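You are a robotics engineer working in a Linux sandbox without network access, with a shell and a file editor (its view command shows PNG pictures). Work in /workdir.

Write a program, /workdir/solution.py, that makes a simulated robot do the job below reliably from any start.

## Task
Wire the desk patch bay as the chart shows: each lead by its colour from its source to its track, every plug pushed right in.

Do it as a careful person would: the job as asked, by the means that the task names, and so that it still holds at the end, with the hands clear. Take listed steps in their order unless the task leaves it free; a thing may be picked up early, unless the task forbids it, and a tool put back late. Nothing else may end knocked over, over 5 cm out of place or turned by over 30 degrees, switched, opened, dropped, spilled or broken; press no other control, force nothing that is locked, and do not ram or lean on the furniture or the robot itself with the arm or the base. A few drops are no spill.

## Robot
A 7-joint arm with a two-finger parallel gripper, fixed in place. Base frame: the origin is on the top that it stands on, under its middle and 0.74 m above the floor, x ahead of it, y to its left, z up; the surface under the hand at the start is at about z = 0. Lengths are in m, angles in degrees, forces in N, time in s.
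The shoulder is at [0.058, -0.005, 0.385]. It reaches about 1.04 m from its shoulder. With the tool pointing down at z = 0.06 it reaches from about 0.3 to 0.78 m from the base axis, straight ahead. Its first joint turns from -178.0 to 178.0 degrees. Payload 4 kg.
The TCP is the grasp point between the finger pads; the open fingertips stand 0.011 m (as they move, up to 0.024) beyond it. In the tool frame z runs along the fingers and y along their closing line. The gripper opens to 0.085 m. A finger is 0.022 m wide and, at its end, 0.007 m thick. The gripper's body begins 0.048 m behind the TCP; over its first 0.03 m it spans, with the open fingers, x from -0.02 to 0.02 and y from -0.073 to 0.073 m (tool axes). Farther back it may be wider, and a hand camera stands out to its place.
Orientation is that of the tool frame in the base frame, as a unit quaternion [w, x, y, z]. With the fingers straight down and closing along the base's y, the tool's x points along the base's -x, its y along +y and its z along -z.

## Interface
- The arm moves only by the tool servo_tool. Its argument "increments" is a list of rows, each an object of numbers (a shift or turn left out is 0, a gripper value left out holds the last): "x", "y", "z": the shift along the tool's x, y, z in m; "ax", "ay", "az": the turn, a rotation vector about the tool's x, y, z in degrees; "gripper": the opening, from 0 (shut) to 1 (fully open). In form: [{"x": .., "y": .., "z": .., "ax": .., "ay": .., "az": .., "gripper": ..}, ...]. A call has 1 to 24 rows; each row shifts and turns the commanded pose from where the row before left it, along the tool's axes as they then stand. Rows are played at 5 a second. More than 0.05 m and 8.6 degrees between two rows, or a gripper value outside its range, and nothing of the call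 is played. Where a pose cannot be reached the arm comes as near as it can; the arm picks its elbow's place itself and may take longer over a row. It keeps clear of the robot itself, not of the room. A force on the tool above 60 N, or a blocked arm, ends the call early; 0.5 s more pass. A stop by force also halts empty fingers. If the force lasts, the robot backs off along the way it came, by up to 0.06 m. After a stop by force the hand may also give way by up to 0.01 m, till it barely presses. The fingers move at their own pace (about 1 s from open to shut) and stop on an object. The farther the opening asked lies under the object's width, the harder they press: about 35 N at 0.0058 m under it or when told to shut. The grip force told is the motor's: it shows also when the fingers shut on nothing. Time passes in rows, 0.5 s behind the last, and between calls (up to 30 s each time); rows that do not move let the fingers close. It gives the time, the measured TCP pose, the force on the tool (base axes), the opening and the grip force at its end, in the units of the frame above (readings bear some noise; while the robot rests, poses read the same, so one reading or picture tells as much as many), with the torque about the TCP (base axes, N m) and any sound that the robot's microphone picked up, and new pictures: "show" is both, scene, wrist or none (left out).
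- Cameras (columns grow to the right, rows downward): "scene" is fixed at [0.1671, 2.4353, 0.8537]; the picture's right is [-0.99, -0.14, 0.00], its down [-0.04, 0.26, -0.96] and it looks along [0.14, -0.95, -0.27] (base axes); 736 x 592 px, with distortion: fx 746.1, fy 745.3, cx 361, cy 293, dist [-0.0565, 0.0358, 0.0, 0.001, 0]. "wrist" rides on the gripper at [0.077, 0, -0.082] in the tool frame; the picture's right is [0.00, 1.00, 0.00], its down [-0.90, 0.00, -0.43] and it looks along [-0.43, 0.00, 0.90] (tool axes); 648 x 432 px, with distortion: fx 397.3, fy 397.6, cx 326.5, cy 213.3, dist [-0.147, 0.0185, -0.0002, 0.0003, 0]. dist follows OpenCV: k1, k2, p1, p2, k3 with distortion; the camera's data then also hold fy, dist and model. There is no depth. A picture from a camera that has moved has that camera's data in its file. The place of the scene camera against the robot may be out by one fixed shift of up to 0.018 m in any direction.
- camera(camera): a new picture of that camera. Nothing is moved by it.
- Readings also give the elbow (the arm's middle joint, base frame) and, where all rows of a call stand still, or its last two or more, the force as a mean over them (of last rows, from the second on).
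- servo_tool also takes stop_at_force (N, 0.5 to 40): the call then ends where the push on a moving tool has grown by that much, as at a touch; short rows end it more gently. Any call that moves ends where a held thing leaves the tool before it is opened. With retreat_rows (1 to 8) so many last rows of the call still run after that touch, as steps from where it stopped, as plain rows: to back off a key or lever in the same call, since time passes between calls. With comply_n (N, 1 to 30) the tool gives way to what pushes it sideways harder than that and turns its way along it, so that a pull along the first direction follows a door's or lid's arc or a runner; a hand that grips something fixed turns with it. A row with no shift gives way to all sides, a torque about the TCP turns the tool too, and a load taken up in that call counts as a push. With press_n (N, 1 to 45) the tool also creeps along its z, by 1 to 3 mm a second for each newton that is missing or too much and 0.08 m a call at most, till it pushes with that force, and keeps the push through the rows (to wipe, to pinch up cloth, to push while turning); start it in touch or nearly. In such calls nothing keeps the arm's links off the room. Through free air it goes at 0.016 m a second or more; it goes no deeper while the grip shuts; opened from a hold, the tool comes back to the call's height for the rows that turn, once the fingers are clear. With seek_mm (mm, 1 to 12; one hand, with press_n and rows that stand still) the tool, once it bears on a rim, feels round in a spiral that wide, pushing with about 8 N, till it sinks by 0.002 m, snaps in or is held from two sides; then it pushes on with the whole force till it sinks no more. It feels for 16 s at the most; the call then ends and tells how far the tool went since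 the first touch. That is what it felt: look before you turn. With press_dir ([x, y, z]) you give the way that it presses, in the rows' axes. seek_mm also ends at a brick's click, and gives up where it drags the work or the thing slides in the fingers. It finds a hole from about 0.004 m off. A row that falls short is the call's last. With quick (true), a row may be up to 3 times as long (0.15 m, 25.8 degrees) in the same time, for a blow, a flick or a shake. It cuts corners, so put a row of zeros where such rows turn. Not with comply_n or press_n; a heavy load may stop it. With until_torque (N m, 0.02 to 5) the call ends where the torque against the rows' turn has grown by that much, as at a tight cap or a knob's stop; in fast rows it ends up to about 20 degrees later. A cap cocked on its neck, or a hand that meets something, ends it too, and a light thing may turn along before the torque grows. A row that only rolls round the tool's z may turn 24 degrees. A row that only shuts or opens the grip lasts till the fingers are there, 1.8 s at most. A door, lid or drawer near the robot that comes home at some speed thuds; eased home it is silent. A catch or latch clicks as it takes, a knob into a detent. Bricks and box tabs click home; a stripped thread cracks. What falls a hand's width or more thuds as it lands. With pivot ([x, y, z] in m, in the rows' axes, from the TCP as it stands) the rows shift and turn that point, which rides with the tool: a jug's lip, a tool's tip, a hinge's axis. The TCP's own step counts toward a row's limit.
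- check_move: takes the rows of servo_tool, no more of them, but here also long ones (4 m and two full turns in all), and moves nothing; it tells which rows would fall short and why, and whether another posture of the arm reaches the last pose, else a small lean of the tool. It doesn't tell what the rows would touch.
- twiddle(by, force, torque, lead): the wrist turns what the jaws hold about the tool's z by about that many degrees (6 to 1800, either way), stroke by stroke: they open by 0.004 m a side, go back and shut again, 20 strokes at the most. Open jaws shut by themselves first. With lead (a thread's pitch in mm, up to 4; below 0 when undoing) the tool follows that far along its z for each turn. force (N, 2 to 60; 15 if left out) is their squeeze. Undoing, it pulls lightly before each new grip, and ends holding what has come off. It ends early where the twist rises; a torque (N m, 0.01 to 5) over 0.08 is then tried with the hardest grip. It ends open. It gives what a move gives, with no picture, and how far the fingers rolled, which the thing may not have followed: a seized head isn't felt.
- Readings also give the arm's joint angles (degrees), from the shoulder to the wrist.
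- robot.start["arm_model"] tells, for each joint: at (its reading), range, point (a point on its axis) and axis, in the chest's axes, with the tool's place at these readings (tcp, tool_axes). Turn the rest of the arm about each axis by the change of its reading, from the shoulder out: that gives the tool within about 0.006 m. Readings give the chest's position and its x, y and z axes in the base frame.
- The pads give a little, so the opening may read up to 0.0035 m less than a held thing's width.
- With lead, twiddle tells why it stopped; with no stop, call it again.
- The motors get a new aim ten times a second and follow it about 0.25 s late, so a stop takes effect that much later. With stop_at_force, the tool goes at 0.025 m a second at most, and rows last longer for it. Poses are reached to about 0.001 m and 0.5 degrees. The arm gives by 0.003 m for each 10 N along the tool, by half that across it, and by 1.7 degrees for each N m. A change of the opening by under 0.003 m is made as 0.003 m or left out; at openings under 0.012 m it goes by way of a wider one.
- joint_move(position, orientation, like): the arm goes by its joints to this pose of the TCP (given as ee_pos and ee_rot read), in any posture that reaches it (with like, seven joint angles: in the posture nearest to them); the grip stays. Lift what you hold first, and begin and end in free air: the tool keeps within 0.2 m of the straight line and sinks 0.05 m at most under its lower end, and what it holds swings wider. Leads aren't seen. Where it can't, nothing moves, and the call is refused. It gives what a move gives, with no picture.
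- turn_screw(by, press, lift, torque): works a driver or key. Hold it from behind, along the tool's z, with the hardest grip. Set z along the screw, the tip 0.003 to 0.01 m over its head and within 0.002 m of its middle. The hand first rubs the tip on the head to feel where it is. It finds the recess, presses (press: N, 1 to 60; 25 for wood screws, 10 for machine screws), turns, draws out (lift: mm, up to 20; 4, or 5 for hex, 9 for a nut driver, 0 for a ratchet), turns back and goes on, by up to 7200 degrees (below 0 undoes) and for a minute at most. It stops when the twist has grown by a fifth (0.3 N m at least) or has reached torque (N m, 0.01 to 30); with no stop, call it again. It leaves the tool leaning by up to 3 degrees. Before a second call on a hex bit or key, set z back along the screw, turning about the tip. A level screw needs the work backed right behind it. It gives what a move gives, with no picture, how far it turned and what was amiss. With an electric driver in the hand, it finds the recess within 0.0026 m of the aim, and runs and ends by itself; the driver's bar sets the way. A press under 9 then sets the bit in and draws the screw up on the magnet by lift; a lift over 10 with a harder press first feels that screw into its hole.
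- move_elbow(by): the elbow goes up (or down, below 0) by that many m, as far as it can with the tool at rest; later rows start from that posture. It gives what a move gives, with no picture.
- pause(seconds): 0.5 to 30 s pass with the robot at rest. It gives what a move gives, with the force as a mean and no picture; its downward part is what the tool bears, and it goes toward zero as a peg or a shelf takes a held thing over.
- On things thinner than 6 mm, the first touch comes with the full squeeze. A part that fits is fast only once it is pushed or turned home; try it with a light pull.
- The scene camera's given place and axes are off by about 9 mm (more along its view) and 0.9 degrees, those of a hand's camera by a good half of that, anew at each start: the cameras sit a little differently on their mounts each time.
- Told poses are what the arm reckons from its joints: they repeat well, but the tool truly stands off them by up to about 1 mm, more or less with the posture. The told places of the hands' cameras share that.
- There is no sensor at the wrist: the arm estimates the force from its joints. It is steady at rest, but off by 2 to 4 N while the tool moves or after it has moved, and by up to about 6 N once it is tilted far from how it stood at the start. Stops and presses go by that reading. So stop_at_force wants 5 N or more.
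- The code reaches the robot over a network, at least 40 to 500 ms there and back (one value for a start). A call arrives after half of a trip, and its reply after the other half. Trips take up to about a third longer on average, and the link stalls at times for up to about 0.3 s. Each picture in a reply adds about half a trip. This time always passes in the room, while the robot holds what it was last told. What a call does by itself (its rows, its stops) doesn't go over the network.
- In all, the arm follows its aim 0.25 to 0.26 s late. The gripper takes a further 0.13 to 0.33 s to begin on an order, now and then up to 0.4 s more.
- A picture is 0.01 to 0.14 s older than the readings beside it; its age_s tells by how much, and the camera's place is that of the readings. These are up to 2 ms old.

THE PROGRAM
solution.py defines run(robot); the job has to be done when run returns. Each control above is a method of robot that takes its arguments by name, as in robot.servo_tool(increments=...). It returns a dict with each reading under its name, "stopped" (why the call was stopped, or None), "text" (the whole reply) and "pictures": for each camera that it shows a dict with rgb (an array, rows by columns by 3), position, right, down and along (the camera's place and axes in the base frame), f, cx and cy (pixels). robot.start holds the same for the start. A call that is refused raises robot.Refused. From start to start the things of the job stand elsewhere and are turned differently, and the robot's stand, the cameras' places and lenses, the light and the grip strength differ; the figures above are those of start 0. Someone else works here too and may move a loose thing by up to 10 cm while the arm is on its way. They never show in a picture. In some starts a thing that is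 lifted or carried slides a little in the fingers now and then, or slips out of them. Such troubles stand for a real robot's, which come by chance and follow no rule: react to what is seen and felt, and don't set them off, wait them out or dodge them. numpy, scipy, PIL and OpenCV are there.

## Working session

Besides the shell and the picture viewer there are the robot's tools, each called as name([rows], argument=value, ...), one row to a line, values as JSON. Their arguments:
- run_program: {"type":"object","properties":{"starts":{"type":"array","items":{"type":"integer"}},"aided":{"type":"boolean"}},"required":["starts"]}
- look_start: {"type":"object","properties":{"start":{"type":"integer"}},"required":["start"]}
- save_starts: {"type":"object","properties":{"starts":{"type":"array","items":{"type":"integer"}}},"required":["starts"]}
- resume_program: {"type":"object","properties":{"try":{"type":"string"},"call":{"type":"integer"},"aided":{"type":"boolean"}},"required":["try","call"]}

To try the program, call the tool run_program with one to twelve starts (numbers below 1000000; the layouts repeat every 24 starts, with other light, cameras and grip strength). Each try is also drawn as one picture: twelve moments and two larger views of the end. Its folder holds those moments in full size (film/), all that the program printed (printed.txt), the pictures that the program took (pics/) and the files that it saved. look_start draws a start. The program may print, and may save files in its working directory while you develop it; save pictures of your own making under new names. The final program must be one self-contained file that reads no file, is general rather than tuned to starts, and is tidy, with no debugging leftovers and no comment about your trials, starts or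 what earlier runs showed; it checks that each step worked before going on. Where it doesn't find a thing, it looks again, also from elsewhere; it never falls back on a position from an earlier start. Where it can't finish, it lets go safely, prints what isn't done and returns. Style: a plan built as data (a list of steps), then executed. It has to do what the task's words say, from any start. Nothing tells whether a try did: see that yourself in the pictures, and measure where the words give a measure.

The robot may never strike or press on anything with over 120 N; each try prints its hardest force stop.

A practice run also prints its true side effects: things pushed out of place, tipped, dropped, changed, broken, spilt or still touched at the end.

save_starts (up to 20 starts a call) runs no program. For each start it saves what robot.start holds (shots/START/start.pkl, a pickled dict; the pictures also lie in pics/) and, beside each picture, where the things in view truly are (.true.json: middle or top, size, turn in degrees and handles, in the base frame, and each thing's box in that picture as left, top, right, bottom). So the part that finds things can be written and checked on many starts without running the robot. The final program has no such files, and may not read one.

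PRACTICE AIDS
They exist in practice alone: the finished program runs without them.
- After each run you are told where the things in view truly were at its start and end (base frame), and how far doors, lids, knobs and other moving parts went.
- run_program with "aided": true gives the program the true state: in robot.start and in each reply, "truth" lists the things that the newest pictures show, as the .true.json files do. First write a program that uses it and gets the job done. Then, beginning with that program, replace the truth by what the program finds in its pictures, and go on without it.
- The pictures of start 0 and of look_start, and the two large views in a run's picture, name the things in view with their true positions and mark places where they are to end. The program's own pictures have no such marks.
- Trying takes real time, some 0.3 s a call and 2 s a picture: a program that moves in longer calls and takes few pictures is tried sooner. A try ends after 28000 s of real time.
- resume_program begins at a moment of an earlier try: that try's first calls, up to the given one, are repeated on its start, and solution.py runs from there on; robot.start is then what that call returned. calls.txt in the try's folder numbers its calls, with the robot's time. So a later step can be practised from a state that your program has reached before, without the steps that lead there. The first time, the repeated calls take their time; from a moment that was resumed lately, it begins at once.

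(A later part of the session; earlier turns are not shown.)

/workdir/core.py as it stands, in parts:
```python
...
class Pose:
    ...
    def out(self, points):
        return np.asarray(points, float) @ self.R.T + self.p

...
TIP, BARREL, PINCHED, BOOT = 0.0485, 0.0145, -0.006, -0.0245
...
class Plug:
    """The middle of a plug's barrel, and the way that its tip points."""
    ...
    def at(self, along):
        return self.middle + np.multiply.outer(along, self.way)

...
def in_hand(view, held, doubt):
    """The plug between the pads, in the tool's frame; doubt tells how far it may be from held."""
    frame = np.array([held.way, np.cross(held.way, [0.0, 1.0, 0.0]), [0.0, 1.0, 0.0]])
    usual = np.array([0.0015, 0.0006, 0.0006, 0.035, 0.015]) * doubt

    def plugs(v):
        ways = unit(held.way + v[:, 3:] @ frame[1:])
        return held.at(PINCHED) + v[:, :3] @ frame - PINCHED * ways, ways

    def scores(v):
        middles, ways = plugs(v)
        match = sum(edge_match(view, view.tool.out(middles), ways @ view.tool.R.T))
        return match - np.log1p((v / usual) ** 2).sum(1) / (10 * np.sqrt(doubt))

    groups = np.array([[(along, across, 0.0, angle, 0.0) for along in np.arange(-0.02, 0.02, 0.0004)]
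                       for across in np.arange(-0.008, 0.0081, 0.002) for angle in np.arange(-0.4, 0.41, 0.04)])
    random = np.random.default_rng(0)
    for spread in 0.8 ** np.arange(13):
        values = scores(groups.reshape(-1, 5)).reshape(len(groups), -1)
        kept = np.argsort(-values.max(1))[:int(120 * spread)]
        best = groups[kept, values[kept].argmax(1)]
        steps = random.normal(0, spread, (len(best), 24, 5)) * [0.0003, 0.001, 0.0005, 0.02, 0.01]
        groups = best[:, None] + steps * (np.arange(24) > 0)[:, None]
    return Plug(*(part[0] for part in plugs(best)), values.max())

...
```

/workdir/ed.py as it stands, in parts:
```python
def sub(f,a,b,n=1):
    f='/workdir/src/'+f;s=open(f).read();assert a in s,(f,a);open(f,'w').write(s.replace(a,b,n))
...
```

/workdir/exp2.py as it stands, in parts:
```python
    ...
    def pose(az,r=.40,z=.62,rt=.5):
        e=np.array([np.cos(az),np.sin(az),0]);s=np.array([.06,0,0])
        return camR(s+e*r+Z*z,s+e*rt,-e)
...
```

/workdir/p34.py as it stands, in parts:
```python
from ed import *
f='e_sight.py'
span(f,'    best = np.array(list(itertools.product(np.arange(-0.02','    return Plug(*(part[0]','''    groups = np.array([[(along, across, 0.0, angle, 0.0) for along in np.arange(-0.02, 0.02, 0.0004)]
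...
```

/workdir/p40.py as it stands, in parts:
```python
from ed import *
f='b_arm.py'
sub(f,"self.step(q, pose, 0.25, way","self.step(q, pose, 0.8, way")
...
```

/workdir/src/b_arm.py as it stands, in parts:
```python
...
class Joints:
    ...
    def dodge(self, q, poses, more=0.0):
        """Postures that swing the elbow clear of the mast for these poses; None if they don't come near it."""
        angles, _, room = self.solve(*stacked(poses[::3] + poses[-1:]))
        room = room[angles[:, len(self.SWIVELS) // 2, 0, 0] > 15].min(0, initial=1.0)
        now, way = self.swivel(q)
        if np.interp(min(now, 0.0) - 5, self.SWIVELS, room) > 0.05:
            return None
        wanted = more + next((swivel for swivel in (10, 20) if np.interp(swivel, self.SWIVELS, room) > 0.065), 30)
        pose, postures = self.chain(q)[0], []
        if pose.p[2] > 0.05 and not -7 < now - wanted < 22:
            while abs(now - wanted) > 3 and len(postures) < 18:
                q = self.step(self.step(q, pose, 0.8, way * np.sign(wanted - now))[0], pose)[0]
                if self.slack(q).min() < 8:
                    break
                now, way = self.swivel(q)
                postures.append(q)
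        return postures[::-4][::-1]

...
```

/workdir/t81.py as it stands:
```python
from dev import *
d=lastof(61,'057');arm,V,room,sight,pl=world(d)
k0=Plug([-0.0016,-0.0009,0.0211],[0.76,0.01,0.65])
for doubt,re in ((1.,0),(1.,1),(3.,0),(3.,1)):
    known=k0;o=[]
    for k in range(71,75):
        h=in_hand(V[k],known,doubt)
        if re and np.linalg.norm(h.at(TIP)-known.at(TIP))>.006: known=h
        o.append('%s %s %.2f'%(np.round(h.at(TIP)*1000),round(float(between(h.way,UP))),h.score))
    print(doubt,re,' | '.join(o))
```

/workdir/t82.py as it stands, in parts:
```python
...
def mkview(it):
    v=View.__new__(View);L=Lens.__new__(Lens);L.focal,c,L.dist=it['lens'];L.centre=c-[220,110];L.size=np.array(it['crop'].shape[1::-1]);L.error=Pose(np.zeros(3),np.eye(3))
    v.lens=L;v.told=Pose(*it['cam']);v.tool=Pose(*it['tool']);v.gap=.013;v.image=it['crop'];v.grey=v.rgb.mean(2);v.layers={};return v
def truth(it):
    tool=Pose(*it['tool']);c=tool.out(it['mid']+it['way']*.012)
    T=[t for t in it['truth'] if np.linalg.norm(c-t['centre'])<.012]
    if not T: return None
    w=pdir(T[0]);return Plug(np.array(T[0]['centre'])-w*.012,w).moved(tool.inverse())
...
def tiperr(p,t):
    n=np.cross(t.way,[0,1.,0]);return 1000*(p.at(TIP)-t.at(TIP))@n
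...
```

```bash
cd /workdir && cat > p41.py <<'EOF'
from ed import *
sub('e_sight.py','''    groups = np.array([[(along, across, 0.0, angle, 0.0) for along in np.arange(-0.02, 0.02, 0.0004)]
                       for across in np.arange(-0.008, 0.0081, 0.002) for angle in np.arange(-0.4, 0.41, 0.04)])
''','''    slants = np.tan(np.arange(-0.72, 0.73, 0.04))
    groups = np.array([[(along, across, 0.0, slant, 0.0) for along in np.arange(-0.02, 0.02, 0.0004)]
                       for across in np.arange(-0.008, 0.0081, 0.002) for slant in slants])
''')
EOF
cp core.py core_old.py; python3 p41.py; ./build.sh; timeout 300 python3 t81.py
cat > t93.py <<'EOF'
from t82 import *
import core_old,sys
k=int(sys.argv[1]);out=[];t0=time.time()
for i,s in list(enumerate(S))[k::2]:
    its=[it for it in s['items'] if not it['after']]
    pre=[it for it in its if not it['hover']];hov=[it for it in its if it['hover']]
    if not pre or not hov or truth(hov[0]) is None: continue
    known=Plug(pre[-1]['mid'],pre[-1]['way'])
    row=[]
    kn=known
    for it in hov[:3]:
        t=truth(it)
        if t is None: continue
        v=mkview(it)
        a=core_old.in_hand(v,known,1.0);b=in_hand(v,kn,1.0)
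        if np.linalg.norm(b.at(TIP)-kn.at(TIP))>.006: kn=b
        row.append((tiperr(a,t),tiperr(b,t),kn is not known))
    out.append((i,row))
    if any(max(abs(a),abs(b))>3 or c for a,b,c in row): print(i,s['run'],[(round(a,1),round(b,1),c) for a,b,c in row],flush=True)
    if time.time()-t0>480: break
X=np.abs([r[:2] for _,row in out for r in row]);print(len(out),len(S),len(X),np.percentile(X,[50,90,99],axis=0).T)
EOF
(timeout 560 python3 t93.py 0 > o1.txt 2>&1 &) ; timeout 540 python3 t93.py 1 > o2.txt 2>&1; sleep 3; cat o1.txt o2.txt
```

```text
1.0 0 [ 7. -1. 71.] 13 3.59 | [ 6. -1. 71.] 12 3.15 | [ 6. -1. 71.] 12 3.57 | [ 6. -1. 71.] 13 3.70
1.0 1 [ 7. -1. 71.] 13 3.59 | [ 6. -1. 71.] 12 3.73 | [ 6. -1. 71.] 12 4.18 | [ 6. -1. 71.] 13 4.33
3.0 0 [ 6. -1. 71.] 13 4.03 | [ 6. -1. 70.] 11 3.58 | [ 6. -1. 71.] 12 4.01 | [ 6. -1. 71.] 13 4.13
3.0 1 [ 6. -1. 71.] 13 4.03 | [ 6. -1. 71.] 12 3.79 | [ 6. -1. 70.] 12 4.21 | [ 6. -1. 71.] 13 4.36
0 037_start12 [(np.float64(0.9), np.float64(0.9), False), (np.float64(3.9), np.float64(3.9), False)]
2 037_start12 [(np.float64(0.7), np.float64(0.8), False), (np.float64(5.0), np.float64(4.8), False), (np.float64(7.8), np.float64(7.8), True)]
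12 037_start12 [(np.float64(0.1), np.float64(0.0), False), (np.float64(13.3), np.float64(13.3), False), (np.float64(3.8), np.float64(3.8), False)]
22 037_start13 [(np.float64(-4.0), np.float64(-4.0), False), (np.float64(1.6), np.float64(1.6), False)]
50 037_start18 [(np.float64(-1.0), np.float64(-1.0), False), (np.float64(4.8), np.float64(4.8), False)]
52 037_start18 [(np.float64(0.8), np.float64(0.8), False), (np.float64(3.1), np.float64(3.2), False)]
54 037_start18 [(np.float64(-0.3), np.float64(-0.3), False), (np.float64(3.9), np.float64(3.9), False)]
60 037_start6 [(np.float64(-1.0), np.float64(-1.0), False), (np.float64(7.5), np.float64(7.5), False), (np.float64(3.4), np.float64(3.5), False)]
64 037_start6 [(np.float64(-1.2), np.float64(-1.2), False), (np.float64(5.4), np.float64(5.3), False)]
90 043_start0 [(np.float64(1.5), np.float64(1.5), False), (np.float64(3.4), np.float64(3.3), False), (np.float64(3.6), np.float64(3.5), False)]
110 043_start13 [(np.float64(1.1), np.float64(1.1), False), (np.float64(4.0), np.float64(4.0), False)]
112 043_start18 [(np.float64(4.0), np.float64(4.0), False), (np.float64(4.7), np.float64(4.7), False)]
116 043_start18 [(np.float64(-1.8), np.float64(-1.7), False), (np.float64(3.9), np.float64(3.9), False), (np.float64(2.0), np.float64(2.1), False)]
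118 043_start18 [(np.float64(1.0), np.float64(1.0), False), (np.float64(3.1), np.float64(3.1), False)]
122 043_start18 [(np.float64(-2.2), np.float64(-2.3), False), (np.float64(5.8), np.float64(6.0), False), (np.float64(1.2), np.float64(1.5), False)]
130 043_start2 [(np.float64(0.8), np.float64(0.9), False), (np.float64(5.1), np.float64(5.1), False), (np.float64(6.9), np.float64(6.9), False)]
132 043_start2 [(np.float64(-0.2), np.float64(-0.1), False), (np.float64(3.0), np.float64(3.1), False), (np.float64(2.7), np.float64(2.8), False)]
136 043_start2 [(np.float64(-0.1), np.float64(0.1), False), (np.float64(1.7), np.float64(1.7), False), (np.float64(11.4), np.float64(11.4), False)]
156 043_start9 [(np.float64(1.8), np.float64(1.7), False), (np.float64(4.2), np.float64(4.3), False)]
158 043_start9 [(np.float64(1.6), np.float64(1.5), False), (np.float64(5.6), np.float64(5.5), False), (np.float64(4.9), np.float64(4.8), False)]
160 043_start9 [(np.float64(1.8), np.float64(1.7), False), (np.float64(5.2), np.float64(5.1), False)]
164 045_start31 [(np.float64(0.6), np.float64(0.6), False), (np.float64(4.2), np.float64(4.1), False)]
166 045_start31 [(np.float64(26.2), np.float64(26.3), False), (np.float64(-0.1), np.float64(-0.1), False), (np.float64(0.9), np.float64(1.0), False)]
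168 045_start31 [(np.float64(-0.6), np.float64(-0.5), False), (np.float64(6.8), np.float64(6.7), False), (np.float64(9.8), np.float64(9.9), False)]
182 045_start41 [(np.float64(-1.5), np.float64(-1.7), False), (np.float64(-3.9), np.float64(-3.8), False), (np.float64(4.8), np.float64(4.9), False)]
184 045_start41 [(np.float64(0.7), np.float64(0.6), False), (np.float64(3.1), np.float64(3.0), False)]
190 045_start43 [(np.float64(1.4), np.float64(1.3), False), (np.float64(3.7), np.float64(3.9), False), (np.float64(4.6), np.float64(4.7), False)]
194 045_start43 [(np.float64(0.5), np.float64(0.5), False), (np.float64(3.3), np.float64(3.2), False), (np.float64(3.7), np.float64(3.7), False)]
212 045_start45 [(np.float64(-2.9), np.float64(-2.8), False), (np.float64(3.8), np.float64(3.7), False), (np.float64(4.1), np.float64(4.1), False)]
216 045_start45 [(np.float64(1.6), np.float64(1.9), False), (np.float64(3.4), np.float64(3.6), False), (np.float64(4.1), np.float64(4.1), False)]
222 045_start46 [(np.float64(-3.1), np.float64(-3.0), False), (np.float64(6.4), np.float64(6.5), False), (np.float64(-2.2), np.float64(-2.1), False)]
248 048_start41 [(np.float64(1.4), np.float64(1.4), False), (np.float64(7.3), np.float64(7.2), False), (np.float64(2.9), np.float64(2.8), False)]
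256 048_start43 [(np.float64(0.9), np.float64(0.9), False), (np.float64(4.8), np.float64(4.8), False)]
258 048_start43 [(np.float64(-0.0), np.float64(-0.2), False), (np.float64(5.6), np.float64(5.7), False)]
260 048_start45 [(np.float64(-0.2), np.float64(-0.1), False), (np.float64(4.3), np.float64(4.1), False)]
104 348 214 [[ 1.5122  4.7041 11.2316]
 [ 1.5077  4.6822 11.2179]]
17 037_start13 [(np.float64(1.5), np.float64(1.4), False), (np.float64(9.2), np.float64(9.2), False), (np.float64(4.7), np.float64(4.7), False)]
41 037_start15 [(np.float64(-0.3), np.float64(-0.3), False), (np.float64(14.9), np.float64(15.0), False), (np.float64(-1.8), np.float64(-1.7), False)]
53 037_start18 [(np.float64(-0.4), np.float64(-0.3), False), (np.float64(3.2), np.float64(3.2), False)]
55 037_start18 [(np.float64(0.5), np.float64(0.5), False), (np.float64(3.0), np.float64(3.0), False)]
71 037_start6 [(np.float64(1.3), np.float64(1.3), False), (np.float64(7.2), np.float64(7.1), False), (np.float64(2.3), np.float64(2.3), False)]
81 037_start9 [(np.float64(3.3), np.float64(3.3), False)]
89 043_start0 [(np.float64(1.4), np.float64(1.5), False), (np.float64(7.7), np.float64(7.6), False), (np.float64(7.8), np.float64(7.8), False)]
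93 043_start0 [(np.float64(-0.1), np.float64(0.2), False), (np.float64(2.7), np.float64(2.1), False), (np.float64(4.3), np.float64(4.3), False)]
101 043_start13 [(np.float64(1.4), np.float64(1.7), False), (np.float64(2.9), np.float64(2.9), False), (np.float64(4.2), np.float64(4.2), False)]
119 043_start18 [(np.float64(2.1), np.float64(2.2), False), (np.float64(5.2), np.float64(5.1), False), (np.float64(6.6), np.float64(6.6), False)]
139 043_start6 [(np.float64(1.4), np.float64(1.4), False), (np.float64(3.3), np.float64(3.3), False)]
143 043_start6 [(np.float64(2.2), np.float64(2.0), False), (np.float64(4.3), np.float64(4.4), False)]
155 043_start9 [(np.float64(0.2), np.float64(0.1), False), (np.float64(8.6), np.float64(8.5), False), (np.float64(4.4), np.float64(4.4), False)]
167 045_start31 [(np.float64(-1.6), np.float64(-1.6), False), (np.float64(2.1), np.float64(2.2), False), (np.float64(5.2), np.float64(5.1), False)]
179 045_start41 [(np.float64(1.3), np.float64(1.3), False), (np.float64(3.9), np.float64(3.8), False), (np.float64(7.6), np.float64(7.6), False)]
181 045_start41 [(np.float64(-0.3), np.float64(-0.2), False), (np.float64(4.4), np.float64(4.4), False)]
187 045_start41 [(np.float64(2.5), np.float64(2.6), False), (np.float64(3.9), np.float64(3.8), False)]
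201 045_start43 [(np.float64(-1.0), np.float64(-1.0), False), (np.float64(0.3), np.float64(0.4), False), (np.float64(4.4), np.float64(4.3), False)]
203 045_start43 [(np.float64(1.3), np.float64(1.3), False), (np.float64(2.2), np.float64(2.2), False), (np.float64(4.0), np.float64(4.0), False)]
207 045_start45 [(np.float64(-2.6), np.float64(-2.6), False), (np.float64(3.7), np.float64(3.4), False)]
213 045_start45 [(np.float64(-0.9), np.float64(-0.9), False), (np.float64(4.7), np.float64(4.7), False), (np.float64(4.2), np.float64(4.3), False)]
215 045_start45 [(np.float64(-0.9), np.float64(-0.9), False), (np.float64(3.3), np.float64(3.3), False), (np.float64(3.4), np.float64(3.4), False)]
225 045_start46 [(np.float64(2.9), np.float64(2.8), False), (np.float64(2.9), np.float64(3.1), False), (np.float64(4.3), np.float64(4.2), False)]
227 045_start46 [(np.float64(-3.2), np.float64(-3.4), False), (np.float64(4.3), np.float64(4.3), False), (np.float64(2.4), np.float64(2.3), False)]
251 048_start41 [(np.float64(0.9), np.float64(0.8), False), (np.float64(-0.4), np.float64(-0.4), False), (np.float64(4.9), np.float64(4.9), False)]
253 048_start43 [(np.float64(3.1), np.float64(3.0), False)]
255 048_start43 [(np.float64(3.0), np.float64(3.0), False), (np.float64(2.4), np.float64(2.3), False), (np.float64(3.3), np.float64(3.3), False)]
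257 048_start43 [(np.float64(0.5), np.float64(0.5), False), (np.float64(3.4), np.float64(3.5), False), (np.float64(6.1), np.float64(6.1), False)]
263 048_start45 [(np.float64(-4.6), np.float64(-4.7), True), (np.float64(5.2), np.float64(4.7), True), (np.float64(3.8), np.float64(2.8), True)]
269 048_start9 [(np.float64(1.5), np.float64(1.6), False), (np.float64(3.4), np.float64(3.5), False)]
100 348 211 [[1.5021 4.3132 8.4919]
 [1.5057 4.2868 8.4766]]
```

```bash
cd /workdir && cat > p42.py <<'EOF'
from ed import *
sub('b_arm.py','if pose.p[2] > 0.05 and not -7','if pose.p[2] > 0.05 and q[1] > 5 and not -7')
EOF
python3 p42.py; ./build.sh; for f in t88 t89 t90 t91 t92; do echo "== $f"; cat $f.py | cut -c1-220; done; ls -d runs/*start11 runs/*start35 runs/*start19 runs/*start43 runs/*start21 runs/*start45
```

```text
== t88
from t84 import *
import sys
E=[];F=[];O=[]
for i,s in enumerate(S):
    T=clean(s)
    if T[0] is None or s['items'][0]['hover'] or i%2!=int(sys.argv[1]): continue
    anchor=held_at(s['angle']);row=[]
    for k,(it,t) in enumerate(zip(s['items'],T)):
        if t is None: continue
        p=in_hand(mkview(it),anchor,1.0 if it['hover'] else 2.0 if k else 4.0)
        if not it['hover']: anchor=p
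        e=(tiperr(p,t),tiperr(Plug(it['mid'],it['way']),t),ang(p.way)-ang(t.way),1000*(p.at(TIP)-t.at(TIP))[1]);(E if it['hover'] else F).append(e);row.append('%s%.0f/%.0f(%.1f)'%('h'*it['hover'],ang(p.way),ang(t.way),e[
        if abs(e[0])>4: row[-1]+='!'
    if '!' in ''.join(row): print(i,*row,flush=True)
for X in (F,E):
    X=np.array(X);print(len(X),'mean',X.mean(0),'rms',np.sqrt((X**2).mean(0)),'>3.5',(abs(X)>3.5).sum(0),'>5',(abs(X)>5).sum(0))
== t89
from t84 import *
ims=[]
for i in (14,230,61,166,11,24):
    s=S[i];it=s['items'][0];t=clean(s)[0];v=mkview(it);a=held_at(s['angle']);p=in_hand(v,a,4.0);q=in_hand(v,Plug(it['mid'],it['way']),1.0)
    m=lambda p:[round(float(x[0]),2) for x in edge_match(v,v.tool.out(p.middle[None]),p.way[None]@v.tool.R.T)]
    print(i,s['run'],it['colour'],s['angle'],'prior',a.middle*1000,'true',t.middle*1000,ang(t.way),'| est',p.middle*1000,ang(p.way).round(),m(p),'| near true',q.middle*1000,ang(q.way).round(),m(q))
    im=cv2.resize(np.uint8(255*(v.rgb[...,::-1]/255)**.7),None,fx=2,fy=2,interpolation=cv2.INTER_CUBIC);ims.append(im.copy());drawplug(im,v,p.moved(v.tool),2,(0,0,255));drawplug(im,v,q.moved(v.tool),2);ims.append(im)
cv2.imwrite('v/a.png',mont([im[:,100:340] for im in ims],6))
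== t90
from dev import *
import core,sys
L=int(sys.argv[1]);arm,room,sight,pl,E=layout(L)
print('chart',pl.bay.into(room.solids['easel'].pose.p),bearing(room.solids['easel'].pose.R[:,0]@pl.bay.R))
for k,e in enumerate(E):
    if k in map(int,sys.argv[2].split(',')):
        pl.known.clear();print(name(pl,e[0]),name(pl,e[1]))
        en=pl.entries(e[0],held_at(40))
        for curl in (1,-1):
            o=[]
            for d in range(0,360,15):
                c=pl.second_cost(e,curl,d,10)
                if c<35:
                    ahead=17.5-7.5*curl
                    fc,f=min((cost+(wrap(f+ahead-d)/35)**2,f) for f,cost in en.items())
                    lc=min([x+pl.carry_cost(held_at(40),p[:-1])+100*(not pl.joints.manage(p)) for x,p in pl.laying(held_at(40),e[0],curl,d,f)])
                    o.append('%d:%.0f(f%d %.0f lay %.0f)'%(d,c,f,fc,lc))
            print('  curl',curl,*o,flush=True)
    for s in e: room.pegs[s]=pl.mouth(s)+PEG
== t91
from dev import *
arm,view,ns,room,sight,pl=fromfiles('050',55)
W={'red':[2,0],'orange':[3,5],'yellow':[0,1],'green':[4,2],'blue':[1,3],'white':[5,4]}
ends=tuple(sorted(zip((TRACK,SOURCE),W['white']),key=pl.nearness,reverse=True))
for r in (0,1):
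    for c in range(6):
        if (r,c)!=ends[1]: room.pegs[r,c]=pl.mouth((r,c))+PEG
V=[view(n) for n in (1497,1500,1503,1506)]
for c in W: (room.tethers if c=='white' else room.cords)[c]=sight.cable(V,c)
V=[view(n) for n in (1519,1522,1525)]
P=sight.plugs(V,'white',lambda p:p[2]<.03);p=P[0];print(pl.bay.into(p.middle),p.way@pl.bay.R)
t=time.time();print(len(pl.to_second(p,V,ends)),time.time()-t)
for g,path,plan in itertools.islice(pl.rolls(p,V,ends),3): print(g.angle,g.skew,g.cost,g.bite,pl.bay.into(path[-1].p),plan[0],plan[1].angle,time.time()-t,flush=True)
== t92
from dev import *
import sys
for L in (0,1,2,4,7,8,12,11):
    arm,room,sight,pl,E=layout(L);o=[]
    for e in E:
        room.pegs[e[0]]=pl.mouth(e[0])+PEG;s=e[1];r=[]
        for a in (50,60,68,75):
            en=pl.entries(s,held_at(a));ok=[k for k,v in en.items() if v<30]
            r.append('%d'%len(ok)+('@%d'%min(en,key=en.get) if ok else ''))
        o.append(name(pl,s)+' '+','.join(r));room.pegs[s]=pl.mouth(s)+PEG
    print(L,' | '.join(o),flush=True)
runs/016_start11
runs/019_start11
runs/027_start19
runs/027_start21
runs/028_start21
runs/039_start11
runs/042_start19
runs/044_start11
runs/045_start43
runs/045_start45
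runs/048_start43
runs/048_start45
runs/052_start11
ls: cannot access 'runs/*start35': No such file or directory
```

```bash
cd /workdir && cat src/g_room.py
```

```text
# ---------------------------------------------------------------- free room and routes

PLATE = Box((-0.15, -0.22, 0.065), (0.12, 0.22, 0.1))
DANGLE = 0.33
PEG = np.outer([0.0, 0.009, 0.018, 0.028, 0.038], UP)


def nearest(points, things):
    """By point: how far it is from the points of these things."""
    return cKDTree(np.concatenate([[UP * 9.0], *things])).query(points)[0]


class Room:
    """What the hand has to keep clear of: solids, standing plugs, and the cables between them."""

    def __init__(self, arm):
        self.arm = arm
        shoulder = arm.joints.shoulder
        self.solids = {"plate": PLATE,
                       "column": Box(flat(shoulder) - [0.05, 0.05, 0], shoulder + [0.05, 0.05, 0.06])}
        self.pegs, self.cords, self.tethers = {}, {}, {}
        self.shapes = {}
        self.front = np.zeros(3)
        self.perch = flat(shoulder) + unit(flat(arm.pose.p - shoulder)) * 0.46

    def add_bay(self, bay):
        self.solids.update(bay_solids(bay))
        foot, self.front = flat(self.arm.joints.shoulder), -bay.R[:, 1]
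        self.perch = foot + unit(flat(bay.out((-0.1 * np.sign(bay.into(foot)[0]), -0.25, 0.0))) - foot) * 0.46

    def leads(self):
        return [*self.pegs.values(), *self.cords.values(), *self.tethers.values()]

    def shape(self, gap):
        """The hand's boxes, and points on the outlines of its fingers and of the rest."""
        key = round(gap, 3)
        if key not in self.shapes:
            boxes = hand_boxes(key)
            self.shapes[key] = boxes, [np.concatenate([box.edges(0.012) for box in part])
                                       for part in (boxes[:4], boxes[4:])]
        return self.shapes[key]

    def clearance(self, p, R, gap):
        """By pose: the room round the fingers (the table left out), and round the rest of the hand."""
        result = []
        for k, outline in enumerate(self.shape(gap)[1]):
            points = outline @ R.transpose(0, 2, 1) + p[:, None]
            least = points[..., 2].min(1) if k else np.full(len(p), 1.0)
            for solid in self.solids.values():
                least = np.minimum(least, solid.distance(points).min(1))
            result.append(least)
        if "chart" in self.solids:
            joints = self.arm.joints
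            wrist = p - joints.hand * R[:, :, 2]
            forearm = wrist + np.multiply.outer((0.0, 0.08, 0.16), unit(joints.shoulder + UP * 0.2 - wrist))
            result[1] = np.minimum(result[1], self.solids["chart"].distance(forearm).min(0) - 0.065)
        return result

    def distances(self, p, R, gap, things):
        """By pose and by point of these things: its distance from the hand."""
        points = np.concatenate([[UP * 9.0], *things])
        local = (points - p[:, None]) @ R
        return np.min([box.distance(local) for box in self.shape(gap)[0]], 0)

    def brush(self, p, R, gap):
        """By pose: how much the hand is in the way of the cables."""
        return np.sqrt(ramp(self.distances(p, R, gap, self.cords.values()), 0.015, -0.01).sum(1) + 1) - 1

    def passable(self, path, gap, hang, things):
        """Whether a path is within easy reach and free."""
        p, R = stacked(along_path(path, 0.025, 8))
        ease = self.arm.joints.ease(p, R)
        return ease.min() >= min(0.0, ease[0] - 2, ease[-1] - 2) and self.free(p, R, gap, hang, things)

    def free(self, p, R, gap, hang, things):
        """Whether the hand, and what hangs so far below it, keep their distance at these poses."""
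        rooms = [(np.minimum(np.minimum(*self.clearance(p, R, gap)), p[:, 2] - PAD_END), 0.025),
                 (self.distances(p, R, gap, things).min(1), 0.035)]
        if hang:
            below = p[:, None] - UP * np.linspace(0.05, hang - 0.03, 10)[:, None]
            rooms += [(nearest(below, things).min(1), 0.09), (self.solids["bay"].distance(below).min(1), 0.06),
                      (self.solids["column"].distance(below).min(1), 0.09)]
        return all(room.min() >= min(margin, room[0] - 0.004, room[-1] - 0.004) for room, margin in rooms)

    def eased(self, path):
        """The path with the hand leaning in or out where the arm would not reach it well."""
        joints, leans = self.arm.joints, np.arange(-40, 41, 10)
        options = [Pose(pose.p, turn(np.cross(UP, pose.p - joints.shoulder), lean) @ pose.R)
                   for pose in path for lean in leans]
        cost = joints.strain(*stacked(options)).reshape(len(path), -1) + np.abs(leans) / 20
        return [options[k * len(leans) + best] for k, best in enumerate(cost.argmin(1))]

    def raised(self, pose, height, hang=0.0):
        """The pose lifted to a height, and drawn in or out to where the arm reaches it well.

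        With a dangling lead the hand also comes upright, as far as the wrist allows.
        """
        joints = self.arm.joints
        pose = pose + UP * max(height - pose.p[2], 0.0)
        if hang:
            down = unit(unit(flat(pose.p - joints.shoulder)) * 0.55 * ramp(height, 0.42, 0.6) - UP)
            pose = Pose(pose.p, turn(np.cross(pose.R[:, 2], down), between(pose.R[:, 2], down)) @ pose.R)
        wrist = pose.p - joints.hand * pose.R[:, 2] - joints.shoulder
        near, far = (np.sqrt(max(r ** 2 - wrist[2] ** 2, 0.03)) for r in (0.36, 0.69))
        near = max(near, 0.1 + np.sqrt(max(joints.lower ** 2 - (joints.upper - wrist[2]) ** 2, 0.0)))
        out = np.linalg.norm(wrist[:2])
        pose = pose + unit(flat(wrist)) * (np.clip(out, near, far) - out)
        return pose if joints.ease(*stacked([pose]))[0] > 2 else self.eased([pose])[0]

    def arc(self, start, goal, long_way):
        """Poses from start to goal that carry the wrist round the robot and turn the hand evenly."""
        joints = self.arm.joints

        def parts(pose):
            wrist = pose.p - joints.hand * pose.R[:, 2] - joints.shoulder
            R = turn(UP, -bearing(wrist)) @ pose.R
            tilt = unit(np.cross(-UP, R[:, 2])) * between(-UP, R[:, 2])
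            yaw = bearing(Rotation.from_rotvec(-tilt, degrees=True).apply(R[:, 0]))
            return np.array([bearing(wrist), yaw, *tilt, np.linalg.norm(wrist[:2]), wrist[2]])

        first = parts(start)
        change = parts(goal) - first
        change[:2] = wrap(change[:2])
        change[1] -= 360 * np.sign(change[1]) * long_way
        count = max(int(np.abs(change[:5]).max() // 30) + 1, 4)
        poses = []
        for v in first + np.arange(1, count + 1)[:, None] / count * change:
            R = (turn(UP, v[0]) @ Rotation.from_rotvec(v[2:5], degrees=True).as_matrix()
                 @ axes(-UP, heading(v[1])))
            wrist = joints.shoulder + heading(v[0]) * v[5] + UP * v[6]
            poses.append(Pose(wrist + joints.hand * R[:, 2], R))
        return poses

    def routes(self, start, goal, gap, hang):
        """Yields free paths from start to goal, the lowest and most direct first.

        Last come those that brush past cables on the way up or down.
        """
        leads, pegs, brushing = self.leads(), self.pegs.values(), []
        shapes = [(height, 0.0, 0.0) for height in (0.0, 0.16, 0.3, 0.42)]
        if hang:
            shapes = [(hang + extra, bow, hang) for extra in (0.04, 0.11, 0.18) for bow in (0.0, 0.08, 0.16)]
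            shapes += [(hang + extra, 0.08, 0.0) for extra in (0.18, 0.11, 0.04)]
        for (height, bow, below), long_way in itertools.product(shapes, (False, True)):
            a, b = (self.raised(q, height, hang) if height else q for q in (start, goal))
            arc = self.arc(a, b, long_way)
            arc = [pose + self.front * bow * np.sin(np.pi * (k + 1) / len(arc)) for k, pose in enumerate(arc)]
            if self.passable([start, a, *arc, goal], gap, below, leads):
                yield long_way, [a, *arc, goal]
            elif height >= 0.3:
                brushing.append((long_way, [a, *arc], below))
        for long_way, top, below in brushing:
            if self.passable(top, gap, below, leads) and all(
                    self.passable(leg, gap, 0.0, pegs) for leg in ([start, top[0]], [top[-1], goal])):
                yield long_way, [*top, goal]

    def best_routes(self, start, goal, gap, hang):
        """Yields a few of the routes, those that turn the hand the long way round last."""
        later, count = [], 0
        for long_way, route in self.routes(start, goal, gap, hang):
            count += not long_way
            if long_way:
                later.append(route)
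            elif count <= 3:
                yield route
            if count >= 3 and len(later) >= 3:
                break
        yield from later[:3]

    def drive(self, goal, then, hang, margin=0.0):
        """Goes to goal without a change of posture, if the poses in then can follow."""
        arm = self.arm
        for _ in range(2):
            route = next((route for route in self.best_routes(arm.pose, goal, arm.gap, hang)
                          if arm.can_follow([*route, *then], margin)), None)
            if route is None:
                break
            if arm.follow(route, step=0.025 if hang else 0.045):
                return True
        return False

    def perched(self, pose):
        """The pose in free air where the arm may swing to another posture, turned like this one."""
        turned = bearing(self.perch - self.arm.joints.shoulder) - bearing(pose.p - self.arm.joints.shoulder)
        return Pose(self.perch + UP * 0.45, axes(-UP, heading(bearing(pose.R[:, 1]) + 90 + turned)))

    def travel(self, goal, then=(), hang=0.0):
        """Goes to goal in a posture from which the poses in then can be followed.

        hang is the length of what dangles from the hand.
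        """
        for margin in (COMFORT, 0.0) if then else (0.0,):
            postures = (posture for perch in (self.raised(goal, 0.42, hang), self.perched(goal))
                        for route in self.best_routes(perch, goal, self.arm.gap, hang)
                        for posture in self.arm.joints.postures([perch, *route, *then], margin))
            if self.drive(goal, then, hang, margin) or any(self.swing(posture, hang) and self.drive(goal, then, hang)
                                                           for posture in itertools.islice(postures, 2)):
                return True
        return False

    def swing(self, posture, hang):
        """Lifts the hand and goes by the joints to a posture, if the way there is free."""
        arm, joints = self.arm, self.arm.joints
        if arm.pose.p[2] < 0.4:
            arm.follow([arm.pose + UP * 0.06 * (arm.pose.p[2] < 0.25), self.raised(arm.pose, 0.45, hang)], step=0.03)
        for stops in joints.ways(arm.angles, posture, bearing(self.perch - joints.shoulder)):
            legs = zip([arm.angles, *stops], stops)
            p, R = stacked([joints.chain(q)[0] for a, b in legs for q in joints.line(a, b, 5)])
            lowest = min(p[0, 2] - 0.03, 0.36 if hang else 0.2)
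            if p[:, 2].min() > lowest and self.free(p, R, arm.gap, 0.0, self.leads()):
                return [arm.swing(stop) for stop in stops][-1]
        return False

    def onward(self, grip, path):
        """The poses from a grip to the end of a path, with a dangling lead and in one posture."""
        for route in self.best_routes(grip.lifted, path[0], 2 * grip.radius, DANGLE):
            poses = [grip.lifted, *route, *path[1:]]
            if self.arm.joints.manage([grip.before, grip.pose, *poses]):
                return poses
        return None

    def viewpoints(self, target, distances, elevations):
        """Free and reachable tool poses that see target above the fingers, the nearest first."""
        arm = self.arm
        poses = []
        for distance, elevation, side, roll in itertools.product(
                distances, np.radians(elevations), np.arange(0.0, 360.0, 30.0), np.arange(0.0, 360.0, 45.0)):
            way = heading(side) * np.cos(elevation) + UP * np.sin(elevation)
            eye, up = target + way * distance, turn(way, roll) @ -unit(heading(side) - way * (way @ heading(side)))
            if not any(solid.hides(eye, target + way * 0.02) for solid in self.solids.values()):
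                poses.append(arm.aimed(eye, target - up * distance * 0.15, up))
        if not poses:
            return []
        p, R = stacked(poses)
        strain = arm.joints.strain(p, R, arm.angles[5] < 0)
        keep = np.flatnonzero((strain < 3) & (p[:, 2] > 0.08) & (R[:, 2, 2] < -0.4))
        cost = (strain + np.linalg.norm(p - arm.pose.p, axis=1) / 0.5
                + [pose.angle_to(arm.pose) / 120 for pose in poses])
        keep = keep[np.argsort(cost[keep])][:250]
        if len(keep):
            room = np.minimum(np.minimum(*self.clearance(p[keep], R[keep], arm.gap)),
                              self.distances(p[keep], R[keep], arm.gap, self.leads()).min(1))
            keep = keep[room > 0.04]
        return [poses[k] for k in keep]
```

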